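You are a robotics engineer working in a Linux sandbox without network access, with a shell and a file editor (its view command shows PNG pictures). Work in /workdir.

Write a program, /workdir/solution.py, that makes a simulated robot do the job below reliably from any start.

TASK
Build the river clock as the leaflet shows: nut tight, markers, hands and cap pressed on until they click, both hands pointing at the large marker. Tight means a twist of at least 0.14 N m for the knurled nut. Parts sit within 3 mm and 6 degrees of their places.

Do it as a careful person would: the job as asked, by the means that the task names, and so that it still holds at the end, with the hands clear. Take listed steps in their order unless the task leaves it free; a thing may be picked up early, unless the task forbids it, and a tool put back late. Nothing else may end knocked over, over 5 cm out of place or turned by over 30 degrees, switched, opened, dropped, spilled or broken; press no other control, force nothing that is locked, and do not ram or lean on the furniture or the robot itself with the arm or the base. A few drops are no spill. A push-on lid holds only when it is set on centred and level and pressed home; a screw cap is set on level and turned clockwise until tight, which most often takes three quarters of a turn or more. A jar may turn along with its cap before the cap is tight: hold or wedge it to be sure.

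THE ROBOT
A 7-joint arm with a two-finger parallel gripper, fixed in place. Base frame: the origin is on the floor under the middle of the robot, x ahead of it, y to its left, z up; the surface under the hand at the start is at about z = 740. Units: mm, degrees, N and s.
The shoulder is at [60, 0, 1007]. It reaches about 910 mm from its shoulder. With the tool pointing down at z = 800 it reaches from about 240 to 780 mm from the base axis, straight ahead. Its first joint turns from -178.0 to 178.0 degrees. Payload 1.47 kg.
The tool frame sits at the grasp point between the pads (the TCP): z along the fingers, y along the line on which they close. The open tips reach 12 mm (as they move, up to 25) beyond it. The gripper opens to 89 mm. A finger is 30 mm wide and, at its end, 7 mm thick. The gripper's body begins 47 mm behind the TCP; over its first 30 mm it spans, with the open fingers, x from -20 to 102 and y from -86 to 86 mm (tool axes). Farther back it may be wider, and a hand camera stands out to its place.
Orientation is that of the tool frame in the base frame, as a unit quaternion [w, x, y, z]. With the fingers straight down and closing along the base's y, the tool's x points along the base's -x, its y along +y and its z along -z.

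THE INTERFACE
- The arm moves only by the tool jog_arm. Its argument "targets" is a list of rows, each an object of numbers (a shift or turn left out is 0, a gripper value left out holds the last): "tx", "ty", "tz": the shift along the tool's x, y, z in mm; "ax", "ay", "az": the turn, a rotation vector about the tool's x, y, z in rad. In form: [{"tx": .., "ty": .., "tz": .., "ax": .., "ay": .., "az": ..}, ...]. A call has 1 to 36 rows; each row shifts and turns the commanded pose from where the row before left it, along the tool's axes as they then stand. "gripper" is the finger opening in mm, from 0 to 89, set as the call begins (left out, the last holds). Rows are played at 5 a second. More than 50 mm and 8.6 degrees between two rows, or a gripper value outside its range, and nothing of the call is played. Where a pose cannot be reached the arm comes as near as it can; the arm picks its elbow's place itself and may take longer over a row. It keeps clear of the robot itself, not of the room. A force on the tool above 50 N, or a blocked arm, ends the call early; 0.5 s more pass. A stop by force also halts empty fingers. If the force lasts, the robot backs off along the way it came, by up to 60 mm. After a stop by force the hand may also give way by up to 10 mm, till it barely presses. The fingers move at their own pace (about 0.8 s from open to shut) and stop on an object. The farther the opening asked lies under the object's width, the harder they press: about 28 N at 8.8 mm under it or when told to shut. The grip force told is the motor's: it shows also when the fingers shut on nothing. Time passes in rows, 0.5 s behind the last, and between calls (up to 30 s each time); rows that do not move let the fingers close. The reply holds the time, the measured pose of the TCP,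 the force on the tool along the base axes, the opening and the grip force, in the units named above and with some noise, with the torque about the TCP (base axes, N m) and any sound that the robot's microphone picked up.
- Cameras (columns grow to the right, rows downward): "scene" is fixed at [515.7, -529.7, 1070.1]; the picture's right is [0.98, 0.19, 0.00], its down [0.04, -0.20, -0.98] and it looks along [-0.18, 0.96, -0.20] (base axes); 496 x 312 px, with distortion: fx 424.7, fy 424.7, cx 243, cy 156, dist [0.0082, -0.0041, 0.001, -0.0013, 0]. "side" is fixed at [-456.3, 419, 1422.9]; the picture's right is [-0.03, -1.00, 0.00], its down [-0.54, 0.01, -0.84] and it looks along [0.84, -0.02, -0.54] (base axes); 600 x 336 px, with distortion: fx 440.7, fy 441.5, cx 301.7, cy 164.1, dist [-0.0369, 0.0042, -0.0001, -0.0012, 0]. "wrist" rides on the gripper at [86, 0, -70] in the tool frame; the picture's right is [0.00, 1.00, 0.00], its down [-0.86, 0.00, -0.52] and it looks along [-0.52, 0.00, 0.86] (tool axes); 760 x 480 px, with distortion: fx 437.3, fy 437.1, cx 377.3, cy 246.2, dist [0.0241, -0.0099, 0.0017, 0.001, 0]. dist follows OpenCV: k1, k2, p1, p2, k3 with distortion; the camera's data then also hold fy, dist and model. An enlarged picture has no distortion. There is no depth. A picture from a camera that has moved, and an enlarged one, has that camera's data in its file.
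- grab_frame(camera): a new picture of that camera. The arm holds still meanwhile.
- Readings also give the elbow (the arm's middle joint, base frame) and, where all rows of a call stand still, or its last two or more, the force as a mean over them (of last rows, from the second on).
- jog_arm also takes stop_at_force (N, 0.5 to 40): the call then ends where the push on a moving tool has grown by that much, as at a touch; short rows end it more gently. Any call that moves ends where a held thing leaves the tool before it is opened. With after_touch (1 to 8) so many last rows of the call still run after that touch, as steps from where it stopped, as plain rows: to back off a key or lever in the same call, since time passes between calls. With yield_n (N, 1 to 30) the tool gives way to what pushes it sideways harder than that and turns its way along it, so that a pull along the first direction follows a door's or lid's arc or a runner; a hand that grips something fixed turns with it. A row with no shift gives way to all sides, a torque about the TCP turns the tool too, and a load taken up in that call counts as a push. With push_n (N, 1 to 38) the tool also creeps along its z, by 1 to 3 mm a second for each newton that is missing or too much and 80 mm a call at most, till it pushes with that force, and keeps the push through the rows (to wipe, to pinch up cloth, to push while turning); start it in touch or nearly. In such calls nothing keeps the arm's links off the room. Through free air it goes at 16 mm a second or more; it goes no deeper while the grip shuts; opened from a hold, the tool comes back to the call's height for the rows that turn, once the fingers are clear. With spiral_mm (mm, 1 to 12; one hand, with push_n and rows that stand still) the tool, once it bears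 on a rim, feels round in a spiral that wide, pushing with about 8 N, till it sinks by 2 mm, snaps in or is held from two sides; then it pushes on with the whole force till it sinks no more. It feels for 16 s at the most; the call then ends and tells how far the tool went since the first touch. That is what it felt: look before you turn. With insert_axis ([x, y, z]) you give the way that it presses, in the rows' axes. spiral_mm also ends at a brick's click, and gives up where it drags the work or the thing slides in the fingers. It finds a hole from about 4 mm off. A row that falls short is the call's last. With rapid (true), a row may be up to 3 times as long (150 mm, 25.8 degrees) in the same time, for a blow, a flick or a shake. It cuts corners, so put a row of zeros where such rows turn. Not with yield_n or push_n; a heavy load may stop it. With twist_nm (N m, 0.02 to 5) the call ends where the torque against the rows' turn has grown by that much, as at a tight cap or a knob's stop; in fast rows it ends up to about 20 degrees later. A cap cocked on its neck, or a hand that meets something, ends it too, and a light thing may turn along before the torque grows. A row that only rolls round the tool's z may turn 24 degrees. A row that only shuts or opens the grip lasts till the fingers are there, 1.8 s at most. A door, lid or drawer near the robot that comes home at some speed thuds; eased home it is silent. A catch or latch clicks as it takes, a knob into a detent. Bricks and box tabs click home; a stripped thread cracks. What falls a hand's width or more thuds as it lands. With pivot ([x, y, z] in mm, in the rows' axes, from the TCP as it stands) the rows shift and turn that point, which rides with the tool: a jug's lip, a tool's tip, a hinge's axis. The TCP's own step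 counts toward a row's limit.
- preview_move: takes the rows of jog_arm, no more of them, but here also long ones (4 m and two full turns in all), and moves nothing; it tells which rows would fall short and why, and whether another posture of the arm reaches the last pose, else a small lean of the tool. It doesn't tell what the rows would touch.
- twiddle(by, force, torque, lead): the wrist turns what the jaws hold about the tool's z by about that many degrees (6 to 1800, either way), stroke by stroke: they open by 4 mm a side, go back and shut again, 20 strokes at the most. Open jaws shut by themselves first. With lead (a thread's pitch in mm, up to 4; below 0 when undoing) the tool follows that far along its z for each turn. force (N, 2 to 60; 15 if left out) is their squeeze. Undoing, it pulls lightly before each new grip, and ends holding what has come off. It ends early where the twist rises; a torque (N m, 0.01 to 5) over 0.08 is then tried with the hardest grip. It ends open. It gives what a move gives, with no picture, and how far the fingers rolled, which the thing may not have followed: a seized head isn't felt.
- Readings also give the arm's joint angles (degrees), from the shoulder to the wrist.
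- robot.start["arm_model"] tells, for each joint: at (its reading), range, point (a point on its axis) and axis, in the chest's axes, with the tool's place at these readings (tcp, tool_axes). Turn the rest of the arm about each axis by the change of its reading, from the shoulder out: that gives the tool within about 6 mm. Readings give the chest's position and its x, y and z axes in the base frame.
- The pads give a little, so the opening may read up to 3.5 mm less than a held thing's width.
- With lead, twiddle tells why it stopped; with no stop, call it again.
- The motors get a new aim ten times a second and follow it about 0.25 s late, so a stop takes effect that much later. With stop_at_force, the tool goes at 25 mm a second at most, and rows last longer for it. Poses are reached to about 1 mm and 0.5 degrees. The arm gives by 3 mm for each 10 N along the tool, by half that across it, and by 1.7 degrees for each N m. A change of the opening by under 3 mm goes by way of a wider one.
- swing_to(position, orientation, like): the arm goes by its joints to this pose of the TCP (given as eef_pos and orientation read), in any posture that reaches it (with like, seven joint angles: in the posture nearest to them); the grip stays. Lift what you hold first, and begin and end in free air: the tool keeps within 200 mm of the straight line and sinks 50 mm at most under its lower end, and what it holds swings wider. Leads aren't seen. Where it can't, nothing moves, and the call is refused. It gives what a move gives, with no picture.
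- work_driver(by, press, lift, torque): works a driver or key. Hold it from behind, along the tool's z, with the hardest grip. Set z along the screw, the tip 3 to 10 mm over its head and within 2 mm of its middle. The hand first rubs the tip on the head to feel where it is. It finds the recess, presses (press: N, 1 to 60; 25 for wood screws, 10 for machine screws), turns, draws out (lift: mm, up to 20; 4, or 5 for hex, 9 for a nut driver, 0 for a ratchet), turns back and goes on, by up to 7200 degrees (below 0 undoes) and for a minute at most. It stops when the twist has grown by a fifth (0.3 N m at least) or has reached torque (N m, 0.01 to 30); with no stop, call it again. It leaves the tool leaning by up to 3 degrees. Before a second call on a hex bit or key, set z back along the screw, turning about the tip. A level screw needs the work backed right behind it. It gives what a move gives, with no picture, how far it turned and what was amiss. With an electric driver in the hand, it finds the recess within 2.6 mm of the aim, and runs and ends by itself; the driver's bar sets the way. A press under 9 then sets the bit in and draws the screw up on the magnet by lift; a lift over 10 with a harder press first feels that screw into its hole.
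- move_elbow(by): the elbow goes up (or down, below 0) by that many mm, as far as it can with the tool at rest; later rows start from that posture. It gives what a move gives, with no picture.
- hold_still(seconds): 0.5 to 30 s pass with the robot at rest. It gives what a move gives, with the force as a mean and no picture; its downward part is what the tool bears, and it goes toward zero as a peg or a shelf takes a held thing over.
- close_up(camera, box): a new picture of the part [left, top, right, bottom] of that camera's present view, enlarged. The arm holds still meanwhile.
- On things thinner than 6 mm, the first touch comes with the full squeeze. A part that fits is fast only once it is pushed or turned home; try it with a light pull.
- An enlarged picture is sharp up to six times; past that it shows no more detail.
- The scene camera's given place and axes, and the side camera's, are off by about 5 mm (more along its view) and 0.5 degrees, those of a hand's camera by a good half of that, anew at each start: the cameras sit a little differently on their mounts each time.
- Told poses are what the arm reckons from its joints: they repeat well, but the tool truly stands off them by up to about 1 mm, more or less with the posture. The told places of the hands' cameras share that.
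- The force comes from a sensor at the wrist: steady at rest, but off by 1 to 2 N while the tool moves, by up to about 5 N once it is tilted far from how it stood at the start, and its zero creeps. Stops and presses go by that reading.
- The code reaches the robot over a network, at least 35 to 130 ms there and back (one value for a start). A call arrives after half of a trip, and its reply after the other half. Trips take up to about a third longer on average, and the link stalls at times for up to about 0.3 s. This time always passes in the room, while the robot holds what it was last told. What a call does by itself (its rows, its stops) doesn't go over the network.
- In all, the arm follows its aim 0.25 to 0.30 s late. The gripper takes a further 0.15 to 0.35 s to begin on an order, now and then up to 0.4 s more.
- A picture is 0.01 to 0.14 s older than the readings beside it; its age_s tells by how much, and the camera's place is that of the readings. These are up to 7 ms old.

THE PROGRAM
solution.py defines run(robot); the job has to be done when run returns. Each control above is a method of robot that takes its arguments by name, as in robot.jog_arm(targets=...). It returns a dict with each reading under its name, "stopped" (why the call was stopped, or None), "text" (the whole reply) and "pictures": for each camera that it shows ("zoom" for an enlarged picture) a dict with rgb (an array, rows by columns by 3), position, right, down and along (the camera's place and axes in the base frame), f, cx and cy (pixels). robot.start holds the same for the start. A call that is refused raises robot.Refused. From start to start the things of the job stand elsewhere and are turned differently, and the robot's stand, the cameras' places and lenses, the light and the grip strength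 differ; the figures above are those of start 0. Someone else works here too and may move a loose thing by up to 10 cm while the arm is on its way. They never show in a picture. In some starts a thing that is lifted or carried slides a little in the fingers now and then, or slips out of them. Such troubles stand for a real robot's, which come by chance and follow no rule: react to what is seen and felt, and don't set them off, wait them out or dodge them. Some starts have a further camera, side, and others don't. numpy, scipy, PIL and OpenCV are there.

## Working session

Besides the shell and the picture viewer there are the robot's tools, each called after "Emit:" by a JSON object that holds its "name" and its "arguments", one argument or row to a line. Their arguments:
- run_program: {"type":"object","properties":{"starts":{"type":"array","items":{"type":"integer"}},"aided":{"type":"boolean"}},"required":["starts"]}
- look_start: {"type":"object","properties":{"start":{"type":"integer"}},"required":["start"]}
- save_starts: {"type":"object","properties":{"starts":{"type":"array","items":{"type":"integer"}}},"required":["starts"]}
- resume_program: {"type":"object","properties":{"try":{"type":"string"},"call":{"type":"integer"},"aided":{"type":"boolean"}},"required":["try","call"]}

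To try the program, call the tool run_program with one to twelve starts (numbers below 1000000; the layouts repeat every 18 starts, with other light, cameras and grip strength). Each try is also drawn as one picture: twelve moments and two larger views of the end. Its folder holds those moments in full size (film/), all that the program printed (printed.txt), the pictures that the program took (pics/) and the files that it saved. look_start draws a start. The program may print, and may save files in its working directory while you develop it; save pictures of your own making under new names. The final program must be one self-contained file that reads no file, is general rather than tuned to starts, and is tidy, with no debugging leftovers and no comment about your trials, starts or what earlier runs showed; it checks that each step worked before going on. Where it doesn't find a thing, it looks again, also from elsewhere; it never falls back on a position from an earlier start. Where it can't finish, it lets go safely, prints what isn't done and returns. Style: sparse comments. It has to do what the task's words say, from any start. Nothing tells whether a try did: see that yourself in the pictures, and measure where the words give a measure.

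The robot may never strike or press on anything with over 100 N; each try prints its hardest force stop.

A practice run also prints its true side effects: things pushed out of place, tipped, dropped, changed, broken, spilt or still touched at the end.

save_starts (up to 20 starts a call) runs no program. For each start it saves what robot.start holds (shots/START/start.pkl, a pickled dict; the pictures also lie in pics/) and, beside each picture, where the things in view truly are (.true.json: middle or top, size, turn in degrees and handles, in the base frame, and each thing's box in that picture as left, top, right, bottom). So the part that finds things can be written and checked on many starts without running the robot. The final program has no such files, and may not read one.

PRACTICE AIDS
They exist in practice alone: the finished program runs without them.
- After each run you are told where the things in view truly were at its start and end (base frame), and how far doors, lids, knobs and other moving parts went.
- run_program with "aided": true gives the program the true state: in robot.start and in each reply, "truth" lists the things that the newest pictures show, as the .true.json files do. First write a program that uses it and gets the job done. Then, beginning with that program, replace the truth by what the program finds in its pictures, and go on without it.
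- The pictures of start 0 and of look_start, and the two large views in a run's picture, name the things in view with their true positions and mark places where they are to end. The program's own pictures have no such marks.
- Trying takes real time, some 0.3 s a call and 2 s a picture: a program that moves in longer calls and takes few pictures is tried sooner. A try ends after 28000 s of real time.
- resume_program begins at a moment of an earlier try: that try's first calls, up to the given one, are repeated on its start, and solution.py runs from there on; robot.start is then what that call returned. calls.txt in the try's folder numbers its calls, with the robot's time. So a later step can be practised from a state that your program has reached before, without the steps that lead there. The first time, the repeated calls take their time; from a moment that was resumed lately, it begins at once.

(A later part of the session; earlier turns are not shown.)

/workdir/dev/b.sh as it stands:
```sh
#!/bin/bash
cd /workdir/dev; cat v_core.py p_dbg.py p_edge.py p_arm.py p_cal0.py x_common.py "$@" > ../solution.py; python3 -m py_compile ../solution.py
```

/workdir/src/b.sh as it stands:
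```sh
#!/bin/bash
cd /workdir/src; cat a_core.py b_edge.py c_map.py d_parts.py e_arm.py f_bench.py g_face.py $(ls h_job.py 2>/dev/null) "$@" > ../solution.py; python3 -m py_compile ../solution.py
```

```bash
cd /workdir; wc -l src/*.py; cat b.sh
```

```text
    94 src/a_core.py
    96 src/b_edge.py
   163 src/c_map.py
   214 src/d_parts.py
   191 src/e_arm.py
    10 src/ed.py
   300 src/f_bench.py
    68 src/g_face.py
   473 src/h_job.py
    39 src/lab.py
    11 src/show.py
    12 src/t1.py
    30 src/t10.py
     7 src/t11.py
    10 src/t12.py
    16 src/t13.py
     9 src/t14.py
    18 src/t15.py
    13 src/t16.py
    17 src/t17.py
    16 src/t18.py
    15 src/t2.py
     8 src/t3.py
    15 src/t4.py
     6 src/t5.py
    14 src/t6.py
    17 src/t7.py
    15 src/t8.py
    27 src/t9.py
    14 src/x1.py
    42 src/x2.py
    87 src/z_dbg.py
  2067 totalcat: b.sh: No such file or directory
```

```bash
cd /workdir/src; cat a_core.py b_edge.py c_map.py
```

```text
"""Builds the river clock: movement, face, washer, nut, markers, hour hand, minute hand, cap."""
import math
from collections import namedtuple
from functools import partial

import cv2
import numpy as np
from scipy import ndimage
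from scipy.optimize import least_squares
from scipy.spatial.transform import Rotation

UP = np.array([0., 0., 1.])
TABLE = 740.


class Trouble(Exception):
    pass


def rot(axis, deg):
    return Rotation.from_rotvec(np.asarray(axis, float) * math.radians(deg)).as_matrix()


def rot_z(deg):
    return rot(UP, deg)


def heading(deg):
    return np.array([math.cos(math.radians(deg)), math.sin(math.radians(deg)), 0.])


def bearing(v):
    return math.degrees(math.atan2(v[1], v[0]))


def wrap(deg, period=360.):
    return (deg + period / 2) % period - period / 2


def unit(v):
    return v / np.linalg.norm(v, axis=-1, keepdims=True)


def apart(a, b):
    return np.linalg.norm((a - b)[..., :2], axis=-1)


def at_height(point, z):
    return np.array([point[0], point[1], z], float)


def ramp(values, low, high):
    return np.clip((values - low) / (high - low), 0, 1)


class View:
    """A picture with its camera; mount is the correction of the camera's place (mm) and turn (degrees)."""

    def __init__(self, pic, tool, mount):
        self.rgb = np.ascontiguousarray(pic['rgb'], np.float32)
        self.tone = cv2.GaussianBlur(np.log(self.rgb + 20), (0, 0), .8)
        self.told = (np.array(pic['position'], float),
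                     Rotation.from_matrix(np.array([pic['right'], pic['down'], pic['along']], float).T).as_matrix())
        self.f = np.array([pic['f'], pic.get('fy', pic['f'])], float)
        self.c = np.array([pic['cx'], pic['cy']], float)
        self.dist = np.array(pic.get('dist', [0] * 5), float)
        self.size = np.array(self.rgb.shape[1::-1])
        self.tool = tool
        self.correct(mount)

    def correct(self, mount):
        pos, axes = self.told
        self.pos = pos + axes @ mount[:3]
        self.axes = axes @ rot(mount[3:], 1)

    def project(self, points):
        q = (np.asarray(points) - self.pos) @ self.axes
        depth = np.maximum(q[..., 2], 1.)
        x, y = np.clip(q[..., 0] / depth, -1.6, 1.6), np.clip(q[..., 1] / depth, -1.6, 1.6)
        k1, k2, p1, p2, k3 = self.dist
        r2 = x * x + y * y
        gain = 1 + r2 * (k1 + r2 * (k2 + r2 * k3))
        return self.c + self.f * np.stack([x * gain + 2 * p1 * x * y + p2 * (r2 + 2 * x * x),
                                           y * gain + 2 * p2 * x * y + p1 * (r2 + 2 * y * y)], -1)

    def scale(self, point):
        return self.f[0] / max((point - self.pos) @ self.axes[:, 2], 1.)

    def inside(self, pixels, margin=0.):
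        return np.all((pixels >= margin) & (pixels <= self.size - 1 - margin), axis=-1)

    def sample(self, pixels, image):
        pixels = np.asarray(pixels, np.float32)
        return cv2.remap(image, pixels[..., 0], pixels[..., 1], cv2.INTER_LINEAR, borderMode=cv2.BORDER_REPLICATE)


# Edge models are rows of a point and the edge's direction there.

def line(a, b, spacing):
    a, b = np.array(a, float), np.array(b, float)
    n = max(2, int(np.linalg.norm(b - a) / spacing))
    return np.hstack([a + (b - a) * ((np.arange(n) + .5) / n)[:, None], np.tile(unit(b - a), (n, 1))])


def chain(corners, z, spacing):
    return np.vstack([line((*a, z), (*b, z), spacing) for a, b in zip(corners, corners[1:])])


def ring(radius, z, spacing=.7, centre=(0., 0.)):
    a = np.linspace(0, 2 * np.pi, max(10, int(6 * radius / spacing)), endpoint=False)
    c, s = np.cos(a), np.sin(a)
    return np.stack([centre[0] + radius * c, centre[1] + radius * s, 0 * a + z, -s, c, 0 * a], 1)


def placed(edges, pos, axes):
    return np.hstack([edges[:, :3] @ axes.T + pos, edges[:, 3:] @ axes.T])


def turned(sections, extra=(), spacing=.7):
    """The edges that an eye sees of a part made of (radius, bottom, top) cylinders."""
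    def model(eye):
        edges = list(extra)
        for radius, low, high in sections:
            edges += [ring(radius, z, spacing) for z in (low, high)]
            if math.hypot(*eye[:2]) > 2 * radius:
                for side in (-1, 1):
                    foot = radius * heading(bearing(eye) + side * math.degrees(math.acos(radius / math.hypot(*eye[:2]))))
                    edges.append(line(foot + low * UP, foot + high * UP, spacing))
        edges = np.vstack(edges)
        points = edges[:, :3]
        rays = eye - points + 1e-6
        nearest = -(points[:, :2] * rays[:, :2]).sum(1) / (rays[:, :2] ** 2).sum(1)
        seen = np.ones(len(edges), bool)
        for radius, low, high in sections:
            ends = np.sort([(z - points[:, 2]) / rays[:, 2] for z in (low + .05, high - .05)], axis=0).clip(0, 1)
            closest = points + np.clip(nearest, *ends)[:, None] * rays
            seen &= (ends[1] <= ends[0]) | (np.hypot(*closest[:, :2].T) > radius - .01)
        return edges[seen]
    return model


def find_edges(view, edges, reach):
    """For each model point: the picture's edge across it, the normal there and the edge's strength."""
    pixels = view.project(edges[:, :3])
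    along = view.project(edges[:, :3] + .2 * edges[:, 3:]) - pixels + 1e-9
    normals = unit(along[:, ::-1] * [1, -1])
    span = max(reach * view.scale(edges[:, :3].mean(0)), 1.5)
    steps = np.arange(-math.ceil(2 * span) - 4, math.ceil(2 * span) + 5) / 2
    strip = view.sample(pixels[:, None] + steps[:, None] * normals[:, None], view.tone)
    strength = np.linalg.norm(ndimage.gaussian_filter1d(strip, 1.5, axis=1, order=1), axis=2)
    peak = (strength >= np.roll(strength, 1, 1)) & (strength > np.roll(strength, -1, 1)) & (np.abs(steps) <= span)
    best = np.clip(np.argmax(peak * np.sqrt(strength) * np.exp(-(steps / span) ** 2), 1), 1, len(steps) - 2)
    rows = np.arange(len(edges))
    low, top, high = (strength[rows, best + k] for k in (-1, 0, 1))
    offset = steps[best] + .25 * np.clip((high - low) / np.maximum(2 * top - low - high, 1e-9), -1, 1)
    return pixels + offset[:, None] * normals, normals, top * peak[rows, best] * view.inside(pixels, 3)


Fit = namedtuple('Fit', 'pos axes share')


def fit_edges(views, model, pos, axes, spread, reaches=(2.5, 1.2, .6, .4), frame=np.eye(3)):
    """Shift and turn a model, by about spread (mm and degrees along frame), onto the edges in the pictures."""
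    spread = np.array(spread, float)
    free = np.eye(6)[spread > 0] * spread

    def pose(x):
        change = x @ free
        return pos + frame @ change[:3], rot(frame @ change[3:], 1) @ axes

    x = np.zeros(len(free))
    for reach in reaches:
        p, r = pose(x)
        marks = []
        for view in views:
            edges = model((view.pos - p) @ r)
            found, normals, strength = find_edges(view, placed(edges, p, r), reach)
            weight = np.sqrt(np.minimum(strength / (np.percentile(strength, 60) + 1e-6), 1))
            marks.append((view, edges[:, :3], found, normals / view.scale(p), weight, strength))

        def offsets(y):
            q, s = pose(y)
            return np.concatenate([((v.project(e @ s.T + q) - f) * n).sum(1) for v, e, f, n, _, _ in marks])

        weights = np.concatenate([m[4] for m in marks])
        x = least_squares(lambda y: np.r_[offsets(y) * weights, y * reach / 4], x, loss='cauchy', f_scale=reach / 4, max_nfev=8).x
    strength = np.concatenate([m[5] for m in marks])
    grain = max(.25, .7 / views[0].scale(pos))
    good = (np.abs(offsets(x)) < grain) * ramp(strength, .004, .012)
    return Fit(*pose(x), float(good.mean()))


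def tip_reach(width):
    return math.sqrt(55. ** 2 - (width / 2 - 9) ** 2) - 30.


def clear_of_fingers(view):
    mask = np.ones(view.rgb.shape[:2], np.uint8)
    pos, axes, width = view.tool
    for side in (-1, 1):
        for thickness, start in ((8, 1), (15, -10), (22, -36)):
            corners = np.array([(x, side * (width / 2 + y), tip_reach(width) + z)
                                for x in (-15.5, 15.5) for y in (-1, thickness) for z in (start, -60)])
            cv2.fillConvexPoly(mask, cv2.convexHull(view.project(pos + corners @ axes.T).astype(np.int32)), 0)
    return cv2.erode(mask, np.ones((7, 7), np.uint8)).astype(np.float32)


def bench_colour(view):
    """Logarithm of the commonest warm colour in the picture."""
    logs = np.log(cv2.GaussianBlur(view.rgb, (0, 0), 1.5)[::4, ::4].reshape(-1, 3) + 4)
    logs = logs[logs[:, 0] - logs[:, 2] >= min(.3, np.percentile(logs[:, 0] - logs[:, 2], 90))]
    colour = np.median(logs, 0)
    for _ in range(4):
        off = logs - colour
        off = np.abs(off - .7 * off.mean(1, keepdims=True)).max(1)
        colour = np.median(logs[off <= max(.09, off.min())], 0)
    if colour[0] > math.log(252):
        colour[0] = max(colour[0], colour[1] + .28)
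    return colour


def tints(view, colour):
    """Brightness, green over red and blue over green against the bench, and what is burnt out."""
    rgb = cv2.GaussianBlur(view.rgb, (0, 0), .8)
    (r, g, b), burnt = np.moveaxis(np.log(rgb + 4) - colour.astype(np.float32), 2, 0), ramp(rgb, 244, 252)
    # A burnt-out channel is taken to be as strong as it would be on wood.
    g = g + burnt[..., 1] * np.maximum(b - .07 - g, 0)
    r = r + burnt[..., 0] * np.maximum(g - .11 * ramp(g, .15, .35) - r, 0)
    return np.dstack([(r + g + b) / 3, g - r, b - g, burnt[..., 2]])


def light(t):
    return t[..., 0]


def bench(t):
    return ramp(np.hypot(t[..., 1], .6 * t[..., 2]), .08, .04)


def pale(t):
    return ramp(t[..., 1], .025, .06) * ramp(t[..., 2], .3, .2) * ramp(t[..., 0], .03, .22)


def walnut(t):
    return ramp(t[..., 2] - t[..., 1], .08, .13) * ramp(t[..., 1], .15, .08)


def grey(t):
    return ramp(t[..., 1], .1, .18) * ramp(t[..., 2], .1, .22) * ramp(t[..., 2], .75, .55)


def black(t):
    return grey(t) * ramp(t[..., 0], .25, .05)


def white(t):
    return np.max([grey(t) * ramp(t[..., 0], 0., .25), ramp(t[..., 0], .55, .7), t[..., 3]], 0)


def red(t):
    return ramp(t[..., 1], -.14, -.25)


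def blue(t):
    return ramp(t[..., 1] + t[..., 2], .8, 1.05) * ramp(t[..., 1], .35, .55)


def brass(t):
    return ramp(t[..., 2], -.1, -.3)


def shiny(t):
    return np.maximum(brass(t), ramp(t[..., 1], .14, .22) * ramp(t[..., 0], .2, .4))


def wooden(t):
    return np.maximum(bench(t), pale(t)) * (1 - shiny(t))


def box(x0, x1, y0, y1):
    return lambda x, y: (x >= x0) & (x <= x1) & (y >= y0) & (y <= y1)


def band(inner, outer, centres=((0., 0.),)):
    return lambda x, y: np.any([np.abs(np.hypot(x - c[0], y - c[1]) - (inner + outer) / 2) <= (outer - inner) / 2 for c in centres], 0)


def rim(x0, x1, y0, y1, gap, width):
    return lambda x, y: (box(x0 - gap - width, x1 + gap + width, y0 - gap - width, y1 + gap + width)(x, y)
                         & ~box(x0 - gap, x1 + gap, y0 - gap, y1 + gap)(x, y))


def grid(centre, half, step, z):
    x, y = np.meshgrid(*[np.arange(-half, half + step / 2, step)] * 2)
    return np.dstack([x + centre[0], y + centre[1], np.full_like(x, z, float)])


Pattern = namedtuple('Pattern', 'size period terms')


class Survey:
    """Pictures of the bench, laid onto level planes to search them for patterns of (colour, region, weight) terms."""

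    def __init__(self, views, colour=None):
        self.views = views
        self.tints = [tints(v, bench_colour(v) if colour is None else colour) for v in views]
        self.clear = [clear_of_fingers(v) for v in views]

    def shares(self, colours, points):
        """How much of each colour the points show, trusting steep views most."""
        total, sums = 1e-9, [0] * len(colours)
        for view, tint, clear in zip(self.views, self.tints, self.clear):
            pixels = view.project(points)
            weight = (view.sample(pixels, clear) > .99) * view.inside(pixels, 1) * unit(view.pos - points)[..., 2] ** 6
            sample = view.sample(pixels, tint)
            total, sums = total + weight, [s + colour(sample) * weight for s, colour in zip(sums, colours)]
        return [(s / total).astype(np.float32) for s in sums]

    def scores(self, pattern, points, yaws):
        step = points[0, 1, 0] - points[0, 0, 0]
        colours = list(dict.fromkeys(term[0] for term in pattern.terms))
        shares = self.shares(colours, points)
        x, y = np.meshgrid(*[np.arange(-round(pattern.size / step), round(pattern.size / step) + 1) * step] * 2)
        best, turn = np.full(points.shape[:2], -9.), np.zeros(points.shape[:2])
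        for yaw in yaws:
            c, s, _ = heading(yaw)
            score = 0
            for share, colour in zip(shares, colours):
                masks = [(region(c * x + s * y, c * y - s * x), weight) for kind, region, weight in pattern.terms if kind is colour]
                kernel = sum(mask * weight / max(mask.sum(), 1) for mask, weight in masks).astype(np.float32)
                score = score + cv2.filter2D(share, -1, kernel, borderType=cv2.BORDER_CONSTANT)
            best, turn = np.maximum(best, score), np.where(score > best, yaw, turn)
        return best, turn

    def near(self, pattern, centre, reach, step, yaws):
        """Score, place and yaw of the best match within reach of centre."""
        points = grid(centre, pattern.size + reach, step, centre[2])
        score, yaw = self.scores(pattern, points, yaws)
        at = np.unravel_index(np.argmax(np.where(apart(points, centre) <= reach, score, -9)), score.shape)
        return float(score[at]), points[at], float(yaw[at])

    def find(self, pattern, centre, reach, step):
        turn = min(pattern.period, math.degrees(1.5 * step / pattern.size))
        _, pos, yaw = self.near(pattern, centre, reach, step, np.arange(0, pattern.period, turn))
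        return self.near(pattern, pos, 2.5 * step, step / 3, yaw + turn * np.linspace(-1, 1, 9))

    def peaks(self, pattern, points, allowed, least, spacing, most):
        """Scores and places of a round pattern, best first."""
        score, found = np.where(allowed, self.scores(pattern, points, [0])[0], -9), []
        while score.max() > least and len(found) < most:
            found.append((score.max(), points[np.unravel_index(score.argmax(), score.shape)]))
            score[apart(points, found[-1][1]) < spacing] = -9
        return found
```

```bash
cd /workdir/src; cat d_parts.py e_arm.py
```

```text
DOTS = np.array([62 * heading(a) for a in (30, 60, 120, 150, 210, 240, 300, 330)])
REST_TURN = -12
CORNERS = ((1, 1), (-1, 1), (-1, -1), (1, -1))


def river(x, y):
    return (np.hypot(x, y) < 82) & (np.abs(y - 24.5 * np.sin(x / 39)) < 14)


def hand_pattern(tip):
    def body(x, y, grown=0):
        return band(0, 7 + grown)(x, y) | box(0, tip - 5 + 2 * grown, -3 - grown, 3 + grown)(x, y)
    return Pattern(tip + 14, 360, [(pale, band(3.5, 7), .45), (pale, box(8, tip - 12, -3, 3), .3), (pale, box(tip - 16, tip - 6, -2, 2), .25),
                                   (pale, lambda x, y: body(x, y, 8) & ~body(x, y, 4), -1.2),
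                                   (pale, box(tip + 1, tip + 9, -2, 2), -.3), (brass, body, -.5)])


PATTERNS = {
    'jig': Pattern(150, 360, [(red, box(-38, 38, -88, -75), .4), (pale, box(-98, 98, -70, 98), .4), (bench, rim(-100, 100, -95, 100, 2, 10), .2)]),
    'leaflet': Pattern(252, 360, [(white, box(-208, 208, 1, 9), .45), (bench, box(-208, 208, -11, -2), .25),
                                  (bench, lambda x, y: box(213, 250, -4, 5)(np.abs(x), y), .15),
                                  (white, lambda x, y: box(170, 208, 1, 9)(np.abs(x), y), .15)]),
    'face': Pattern(100, 360, [(blue, river, .5), (walnut, lambda x, y: (np.hypot(x, y) < 82) & (y > -72) & (np.abs(y) > 42), .5),
                               (walnut, lambda x, y: (np.hypot(x, y) < 96) & ((np.hypot(x, y) > 87) | (y < -76)), -.4)]),
    'dots': Pattern(72, 360, [(light, band(0, 2, DOTS), 1), (light, band(3.5, 6, DOTS), -1)]),
    'twelve': Pattern(86, 360, [(light, band(4.4, 5.5, [(0, 62)]), -1), (light, band(7, 9, [(0, 62)]), 1), (walnut, box(-18, 18, 76, 82), 1)]),
    'block': Pattern(115, 180, [(pale, box(-99, 99, -21, 21), 1), (pale, rim(-100, 100, -22, 22, 2, 10), -1.5)]),
    'movement': Pattern(62, 90, [(black, box(-27, 27, -27, 27), .6), (wooden, rim(-28, 28, -28, 28, 1, 7), .2),
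                                 (wooden, rim(-28, 28, -28, 28, 8, 8), .2)]),
    'washer': Pattern(20, 1, [(grey, band(7.5, 11.5), 1), (grey, band(0, 3.5), -.4), (grey, band(15, 20), -.5), (wooden, band(15, 20), .2)]),
    'hub': Pattern(16, 1, [(pale, band(3.5, 6.5), 1), (pale, band(11, 15), -1.3), (brass, band(0, 7), -.5)]),
    'hour hand': hand_pattern(38),
    'minute hand': hand_pattern(51),
}

SHAFT = [(5, 33, 43.5), (3, 45, 54), (2, 54, 63), (1.1, 63, 68)]


def movement_edges(eye):
    """The shaft and the case's silhouette."""
    sides = [placed(line((28, -23, 0), (28, 23, 0), 1.), UP * (.7 if eye @ heading(a) > 28 else 17.), rot_z(a)) for a in (0, 90, 180, 270)]
    return turned(SHAFT, sides, .5)(eye)


def jig_edges(_):
    bracket = [(13.7, 29.7), (13.7, 37.7), (37.7, 37.7), (37.7, 13.7), (29.7, 13.7)]
    return np.vstack([chain([(a * x, b * y) for x, y in bracket], 6, 1.5) for a, b in CORNERS]
                     + [ring(7, 17.5, 1.5, (50 * a, 50 * b)) for a, b in CORNERS])


def blade(root, shoulder, tip):
    return chain([root, shoulder, (tip, 0), (shoulder[0], -shoulder[1]), (root[0], -root[1])], 2, 1.)


# tips: how far above the part's foot the finger tips take it.
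Shape = namedtuple('Shape', 'width height tips sections edges')


def round_shape(height, tips, sections, *extra):
    return Shape(2 * max(s[0] for s in sections), height, tips, sections, turned(sections, extra))


SHAPES = {
    'movement': Shape(56, 18, 8, [], movement_edges),
    'washer': round_shape(2, -2, [(12.5, 0, 2)], ring(5.5, 2)),
    'nut': round_shape(9, 2, [(11, 0, 9)], ring(5.2, 9)),
    'small marker': round_shape(17, 9, [(3.8, .5, 7), (6, 7, 16.1)], ring(5.2, 17)),
    'large marker': round_shape(17, 9, [(5.8, .5, 7), (8, 7, 16.1)], ring(7.2, 17)),
    'cap': round_shape(9, 1.5, [(6, 0, 7.7)], ring(4.85, 9), ring(6, 4.1), ring(1.4, 0)),
    'hour hand': round_shape(8, 1.5, [(8, 0, 7.9)], ring(3.3, 8), blade((8, 4), (26.6, 5), 38)),
    'minute hand': round_shape(8, 1.5, [(7, 0, 7.9)], ring(2.3, 8), blade((7, 2.9), (36, 3.4), 51)),
}
SHAPES['stud'] = SHAPES['large marker']
STUDS = ('small marker', 'large marker', 'cap')
HANDS = ('hour hand', 'minute hand')

# Obstacles are upright prisms: x, y, half length, half width, corner radius, height.
SOLIDS = {
    'jig': [(0, 3, 100, 97.5, 0, 0), (0, -81.5, 40, 6.5, 0, 27)] + [(50 * a, 50 * b, 0, 0, 7, 18) for a, b in CORNERS]
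           + [(26 * a, 26 * b, 12, 12, 0, 6) for a, b in CORNERS],
    'leaflet': [(0, 100 + 6.5 * k, 214, 102 - 6.5 * k, 0, 27 * (k + 1)) for k in range(10)],
    'block': [(0, 0, 101, 23, 0, 17)],
    'rest': [(-40, 0, 8, 60, 0, 24), (40, 0, 8, 60, 0, 24), (0, 0, 32, 12, 0, 12)],
    'face': [(0, 0, 0, 0, 85, 14)],
    'movement': [(0, 0, 28, 28, 0, 18), (0, 0, 0, 0, 6, 74)],
    'hour hand': [(0, 0, 0, 0, 8, 8), (21, 0, 17, 5, 0, 2)],
    'minute hand': [(0, 0, 0, 0, 7, 8), (27, 0, 24, 4, 0, 2)],
}


class Thing:
    """pos is the middle of the foot; the axes' z runs from foot to top and their x along a hand's blade."""

    def __init__(self, kind, pos, axes=np.eye(3)):
        self.kind, self.pos, self.axes = kind, np.array(pos, float), axes
        self.fitted = False

    @property
    def yaw(self):
        return bearing(self.axes[:, 0])

    @property
    def middle(self):
        return self.pos + self.axes[:, 2] * SHAPES[self.kind].height / 2

    @property
    def standing(self):
        return self.axes[2, 2] > .9

    @property
    def lies(self):
        return abs(self.axes[2, 2]) < .9

    def spot(self, x, y, z=0.):
        return self.pos + self.axes @ [x, y, z]

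    def solids(self):
        """Rows of x, y, yaw, half length, half width, corner radius, top."""
        if self.kind in SOLIDS:
            return [(*self.spot(x, y)[:2], self.yaw, *size, self.pos[2] + top) for x, y, *size, top in SOLIDS[self.kind]]
        shape = SHAPES[self.kind]
        if not self.lies:
            return [(*self.middle[:2], 0, 0, 0, shape.width / 2, self.middle[2] + shape.height / 2)]
        return [(*self.middle[:2], bearing(self.axes[:, 2]), shape.height / 2, shape.width / 2, 0, self.middle[2] + shape.width / 2)]


def rest_of(face):
    return Thing('rest', at_height(face.pos, TABLE), rot_z(face.yaw + REST_TURN))


def gaps(things, points):
    """For each point and solid: the level distance between them, and how far the point lies under the solid's top."""
    x, y, yaw, length, width, radius, top = np.array([s for thing in things for s in thing.solids()]).T
    c, s = np.cos(np.radians(yaw)), np.sin(np.radians(yaw))
    dx, dy = points[:, :1] - x, points[:, 1:2] - y
    along, across = np.abs(c * dx + s * dy) - length, np.abs(c * dy - s * dx) - width
    distance = np.hypot(np.maximum(along, 0), np.maximum(across, 0)) + np.minimum(np.maximum(along, across), 0) - radius
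    return distance, top - points[:, 2:]


def touches(thing, points, margin=10.):
    distance, depth = gaps([thing], points)
    return bool(((distance < margin) & (depth > -margin / 2)).any())


def shell(xs, ys, zs, step):
    points = np.stack(np.meshgrid(*[np.linspace(a, b, 1 + math.ceil((b - a) / step)) for a, b in (xs, ys, zs)]), -1).reshape(-1, 3)
    return points[((points == points.min(0)) | (points == points.max(0))).any(1)]


BODY = np.vstack([shell((-20, 37), (-52, 52), (-150, -48), 21), shell((37, 110), (-45, 45), (-102, -62), 21),
                  shell((-56, -20), (-25, 25), (-124, -87), 25), shell((-45, 45), (-45, 45), (-300, -150), 45)])


def tool_points(width):
    tip = tip_reach(width)
    knuckle = min(52, 86 - width / 2)
    section = [(0, tip), (3.5, tip), (7, tip), (7, tip - 9), (14, tip - 10), (14, tip - 22), (14, tip - 35), (30, tip - 42),
               (knuckle, -44), (knuckle, -60)]
    return np.vstack([BODY, [(x, side * (width / 2 + y), z) for x in np.linspace(-15, 15, 7) for y, z in section for side in (-1, 1)]])


def brass_mask(view, place):
    """+1 on brass and -1 off it, at a quarter of the picture's size."""
    logs = np.log(cv2.GaussianBlur(view.rgb, (0, 0), 2)[::4, ::4] + 4)
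    yellow = logs @ np.float32([.3, .7, -1])
    mask = ramp(yellow - np.median(yellow), .2, .5)
    reach = 2 * int(2 * view.scale(place)) + 1
    glare = ramp(logs[..., 1] - np.median(logs[..., 1]), .3, .5) * ramp(logs[..., 1], 5.1, 5.3)
    return 2 * np.maximum(mask, glare * cv2.dilate(mask, np.ones((reach, reach), np.uint8))) - 1


def match_outline(views, masks, guess):
    """Shift a brass part to where its outline covers most brass; gives that area in mm2 and the outline's own."""
    places, covered, area = grid(guess.pos, 12, .5, guess.pos[2]), 0, 0
    for view, mask in zip(views, masks):
        outline, anchor = np.zeros((81, 81), np.uint8), view.project(guess.pos)
        for radius, low, high in SHAPES[guess.kind].sections:
            rims = placed(np.vstack([ring(radius, low), ring(radius, high)]), guess.pos, guess.axes)[:, :3]
            cv2.fillConvexPoly(outline, cv2.convexHull(((view.project(rims) - anchor) * 4 + 640).astype(np.int32)), 255, cv2.LINE_AA, 4)
        kernel = outline * np.float32(16 / 255 / view.scale(guess.pos) ** 2 / len(views))
        covered += view.sample(view.project(places) / 4, cv2.filter2D(mask, -1, kernel, borderType=cv2.BORDER_CONSTANT))
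        area += kernel.sum()
    guess.pos = places[np.unravel_index(covered.argmax(), covered.shape)]
    return float(covered.max()), area


def lying(kind, middle, floor, yaw):
    shape = SHAPES[kind]
    axes = rot_z(yaw) @ rot([0, 1, 0], 90)
    return Thing(kind, at_height(middle, floor + shape.width / 2) - axes[:, 2] * shape.height / 2, axes)


def identify(views, kinds, place, floors):
    """The brass part near the place, as it stands or lies, or None."""
    masks, matches = [brass_mask(v, place) for v in views], []
    for kind in kinds:
        for floor in floors:
            poses = [[Thing(kind, at_height(place, floor))]]
            if kind != 'nut' and floor == max(floors):
                poses += [[Thing(kind, at_height(place, floor + SHAPES[kind].height), rot([1, 0, 0], 180))],
                          [lying(kind, place, floor, yaw) for yaw in range(0, 360, 15)]]
            matches += [max(((*match_outline(views, masks, g), g) for g in group), key=lambda m: m[0]) for group in poses]
    matches = sorted((m for m in matches if m[0] > .45 * m[1]), key=lambda m: -m[0])[:4]
    best, found = 1.3, None
    for covered, _, thing in matches:
        spread = [2, 2, .7, 0, 0, 8 if thing.lies else 0]
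        thing.pos, thing.axes, share = fit_edges(views, SHAPES[thing.kind].edges, thing.pos, thing.axes, spread, (1.2, .6, .4))
        score = covered / matches[0][0] + share + .04 * thing.standing
        if score > best:
            best, found = score, thing
    return found


def upright(yaw, lean=0.):
    """Tool pointing down with its camera toward yaw; lean swings the fingers toward that side."""
    return rot_z(yaw) @ np.diag([1., -1., -1.]) @ rot([0, 1, 0], lean)


def yaw_and_lean(axes):
    yaw = bearing(axes[:, 1]) + 90
    return yaw, math.degrees(math.atan2(axes[:, 2] @ heading(yaw), -axes[2, 2]))


def sideways(yaw, dip, side):
    """Tool pointing along yaw, dipped, closing up and down; camera on its left (side 1) or right."""
    z = heading(yaw) * math.cos(math.radians(dip)) - UP * math.sin(math.radians(dip))
    x = side * heading(yaw + 90)
    return np.array([x, np.cross(z, x), z]).T


class Kinematics:
    def __init__(self, start):
        model = start['arm_model']
        chest, origin = np.array(start['chest axes'], float).T, np.array(start['chest position'], float)
        self.zero, self.limits = np.array(model['at'], float), np.array(model['range'], float)
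        self.points = np.array(model['point']) @ chest.T + origin
        self.axes = unit(np.array(model['axis']) @ chest.T)
        self.tcp = chest @ model['tcp'] + origin
        self.tool = Rotation.from_matrix(chest @ np.array(model['tool_axes']).T).as_matrix()
        self.cross = [np.cross(np.eye(3), a) for a in self.axes]
        self.shoulder = self.points[1]

    def forward(self, joints):
        turn, shift, points, axes = np.eye(3), np.zeros(3), np.zeros((7, 3)), np.zeros((7, 3))
        for i, a in enumerate(np.radians(joints - self.zero)):
            points[i], axes[i], k = turn @ self.points[i] + shift, turn @ self.axes[i], self.cross[i]
            turn = turn @ (np.eye(3) + math.sin(a) * k + (1 - math.cos(a)) * k @ k)
            shift = points[i] - turn @ self.points[i]
        return turn @ self.tcp + shift, turn @ self.tool, points, axes

    def solve(self, pos, axes, seed):
        """Joint angles near the seed with the elbow up, or None."""
        joints = np.array(seed, float)
        for step in range(45):
            p, r, points, directions = self.forward(joints)
            error = np.r_[(pos - p) / 300, Rotation.from_matrix(axes @ r.T).as_rotvec()]
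            if step > 8 and np.abs(error).max() < 1e-3:
                return joints
            jac = np.vstack([np.cross(directions, p - points).T / 300, directions.T])
            inverse = jac.T @ np.linalg.inv(jac @ jac.T + 1e-4 * np.eye(6))
            change = inverse @ error
            if step < 12:
                change -= (np.eye(7) - inverse @ jac)[2] * math.radians(joints[2]) * .7
            change *= min(1., .4 / max(np.abs(change).max(), 1e-9))
            joints = np.clip(joints + np.degrees(change), self.limits[:, 0] + 6, self.limits[:, 1] - 6)
        return None

    def azimuth(self, pos):
        return bearing(pos - self.shoulder)

    def posture(self, pos, axes):
        azimuth = self.azimuth(pos - 200 * axes[:, 2])
        if abs(axes[2, 1]) < .5:
            return self.solve(pos, axes, [azimuth, 10, 0, 100, 0, 60, wrap(azimuth - yaw_and_lean(axes)[0])])
        across = wrap(bearing(axes[:, 2]) - azimuth)
        side = np.sign(np.cross(axes[:, 2], axes[:, 0])[2])
        return self.solve(pos, axes, [azimuth, 30, 0, 130, math.copysign(180 - abs(across), across), 75, 80 * side])

    def margin(self, poses):
        """How far the joints stay from their limits and from a stretched elbow along a path."""
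        joints, least = self.posture(*poses[0]), 99
        for pose in poses[1:]:
            before, joints = joints, None if joints is None else self.solve(*pose, joints)
            if joints is None or np.abs(joints - before).max() > 45:
                return -1
            least = min(least, *(joints - self.limits[:, 0]), *(self.limits[:, 1] - joints), joints[3] - 30)
        return least

    def reaches(self, pos, axes):
        return self.posture(pos + 20 * heading(self.azimuth(pos)), axes) is not None


class Arm:
    def __init__(self, robot):
        self.robot, self.kin = robot, Kinematics(robot.start)
        self.mount = np.zeros(6)
        self.sounds = ''
        self.read(robot.start)
        self.aim = self.pos, self.axes
        self.zero()
        self.lens = self.look()
        self.lens_place = (self.lens.pos - self.pos) @ self.axes, self.axes.T @ self.lens.axes

    def read(self, reply):
        w, x, y, z = reply['orientation']
        self.pos, self.axes = np.array(reply['eef_pos'], float), Rotation.from_quat([x, y, z, w]).as_matrix()
        self.force = np.array(reply.get('mean force', reply['wrist_force']), float)
        self.torque = np.array(reply['torque'], float)
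        self.width, self.joints = reply['grip_width'], np.array(reply['joint angles'], float)
        self.sounds += str(reply.get('heard') or '')
        self.reply = reply

    def zero(self):
        """Count forces and sounds from now."""
        self.unloaded, self.sounds = (self.force, self.torque), ''

    @property
    def push(self):
        return self.force[2] - self.unloaded[0][2]

    @property
    def twist(self):
        return self.torque[2] - self.unloaded[1][2]

    def snapped(self):
        return self.sounds.rfind('snap') > self.sounds.rfind('pop')

    def rows(self, poses, step, turn):
        rows, (p, r) = [], self.aim
        for pos, axes in poses:
            spin = Rotation.from_matrix(r.T @ axes).as_rotvec()
            n = max(1, math.ceil(max(np.linalg.norm(pos - p) / step, np.degrees(np.linalg.norm(spin)) / turn)))
            for _ in range(n):
                rows.append(dict(zip(('tx', 'ty', 'tz', 'ax', 'ay', 'az'), map(float, np.r_[(pos - p) @ r, spin] / n))))
                r = r @ Rotation.from_rotvec(spin / n).as_matrix()
            p = pos
        return rows, (np.array(p, float), r)

    def jog(self, poses, step=45., turn=8.5, rest=0, **options):
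        """Straight lines through the poses; False if the arm stopped or fell short."""
        rows, self.aim = self.rows(poses, step, turn)
        rows += [{'tx': 0.}] * rest
        for first in range(0, len(rows), 36):
            self.read(self.robot.jog_arm(targets=rows[first:first + 36], **options))
            if self.reply['stopped'] or 'out of reach' in self.reply['text']:
                self.aim = self.pos, self.axes
                return False
        return True

    def can_follow(self, poses):
        reply = self.robot.preview_move(targets=self.rows(poses, 500, 90)[0])
        return 'every row is in reach' in reply['text']

    def roll(self, angle, lead=0., **options):
        """Turn about the fingers, anticlockwise from above, following a thread of that pitch."""
        pos, axes = self.aim
        poses = [(pos - axes[:, 2] * lead * angle * s / 360, axes @ rot_z(-angle * s)) for s in np.linspace(0, 1, 1 + math.ceil(abs(angle) / 23.5))[1:]]
        return self.jog(poses, turn=24, **options)

    def true_up(self):
        """In free air: let the reckoned aim follow the readings, as the robot's own aim drifts from it."""
        pos, axes = self.aim
        self.aim = pos + .7 * (self.pos - pos), Rotation.from_rotvec(.4 * Rotation.from_matrix(self.axes @ axes.T).as_rotvec()).as_matrix() @ axes

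    def move(self, pos, axes=None, **options):
        return self.jog([(np.array(pos, float), self.aim[1] if axes is None else axes)], **options)

    def rise(self, height, **options):
        return self.move(self.aim[0] + height * UP, **options)

    def grip(self, width, rest=1):
        self.jog([], rest=rest, gripper=float(np.clip(width, 0, 89)))
        return self.width

    def swing(self, pos, axes):
        joints = self.kin.posture(pos, axes)
        if joints is None:
            return False
        x, y, z, w = Rotation.from_matrix(axes).as_quat()
        try:
            self.read(self.robot.swing_to(position=[float(v) for v in pos], orientation=[float(v) for v in (w, x, y, z)],
                                          like=[float(v) for v in joints]))
        except self.robot.Refused:
            return False
        self.aim = self.pos, self.axes
        return not self.reply['stopped']

    def look(self):
        return View(self.robot.grab_frame(camera='wrist')['pictures']['wrist'], (self.pos, self.axes, self.width), self.mount)

    def close_up(self, point, half):
        """Enlarged picture that holds a ball of that radius round the point."""
        lens = self.lens
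        lens.told = self.pos + self.axes @ self.lens_place[0], self.axes @ self.lens_place[1]
        lens.correct(self.mount)
        span = np.minimum(np.array([lens.size[0] / lens.size[1], 1.]) * half * lens.scale(point), lens.size / 2)
        centre = np.clip(lens.project(point), span, lens.size - span)
        return self.enlarge(centre, span)

    def enlarge(self, centre, span):
        reply = self.robot.close_up(camera='wrist', box=[int(round(v)) for v in np.r_[centre - span, centre + span]])
        return View(reply['pictures']['zoom'], (self.pos, self.axes, self.width), self.mount)
```

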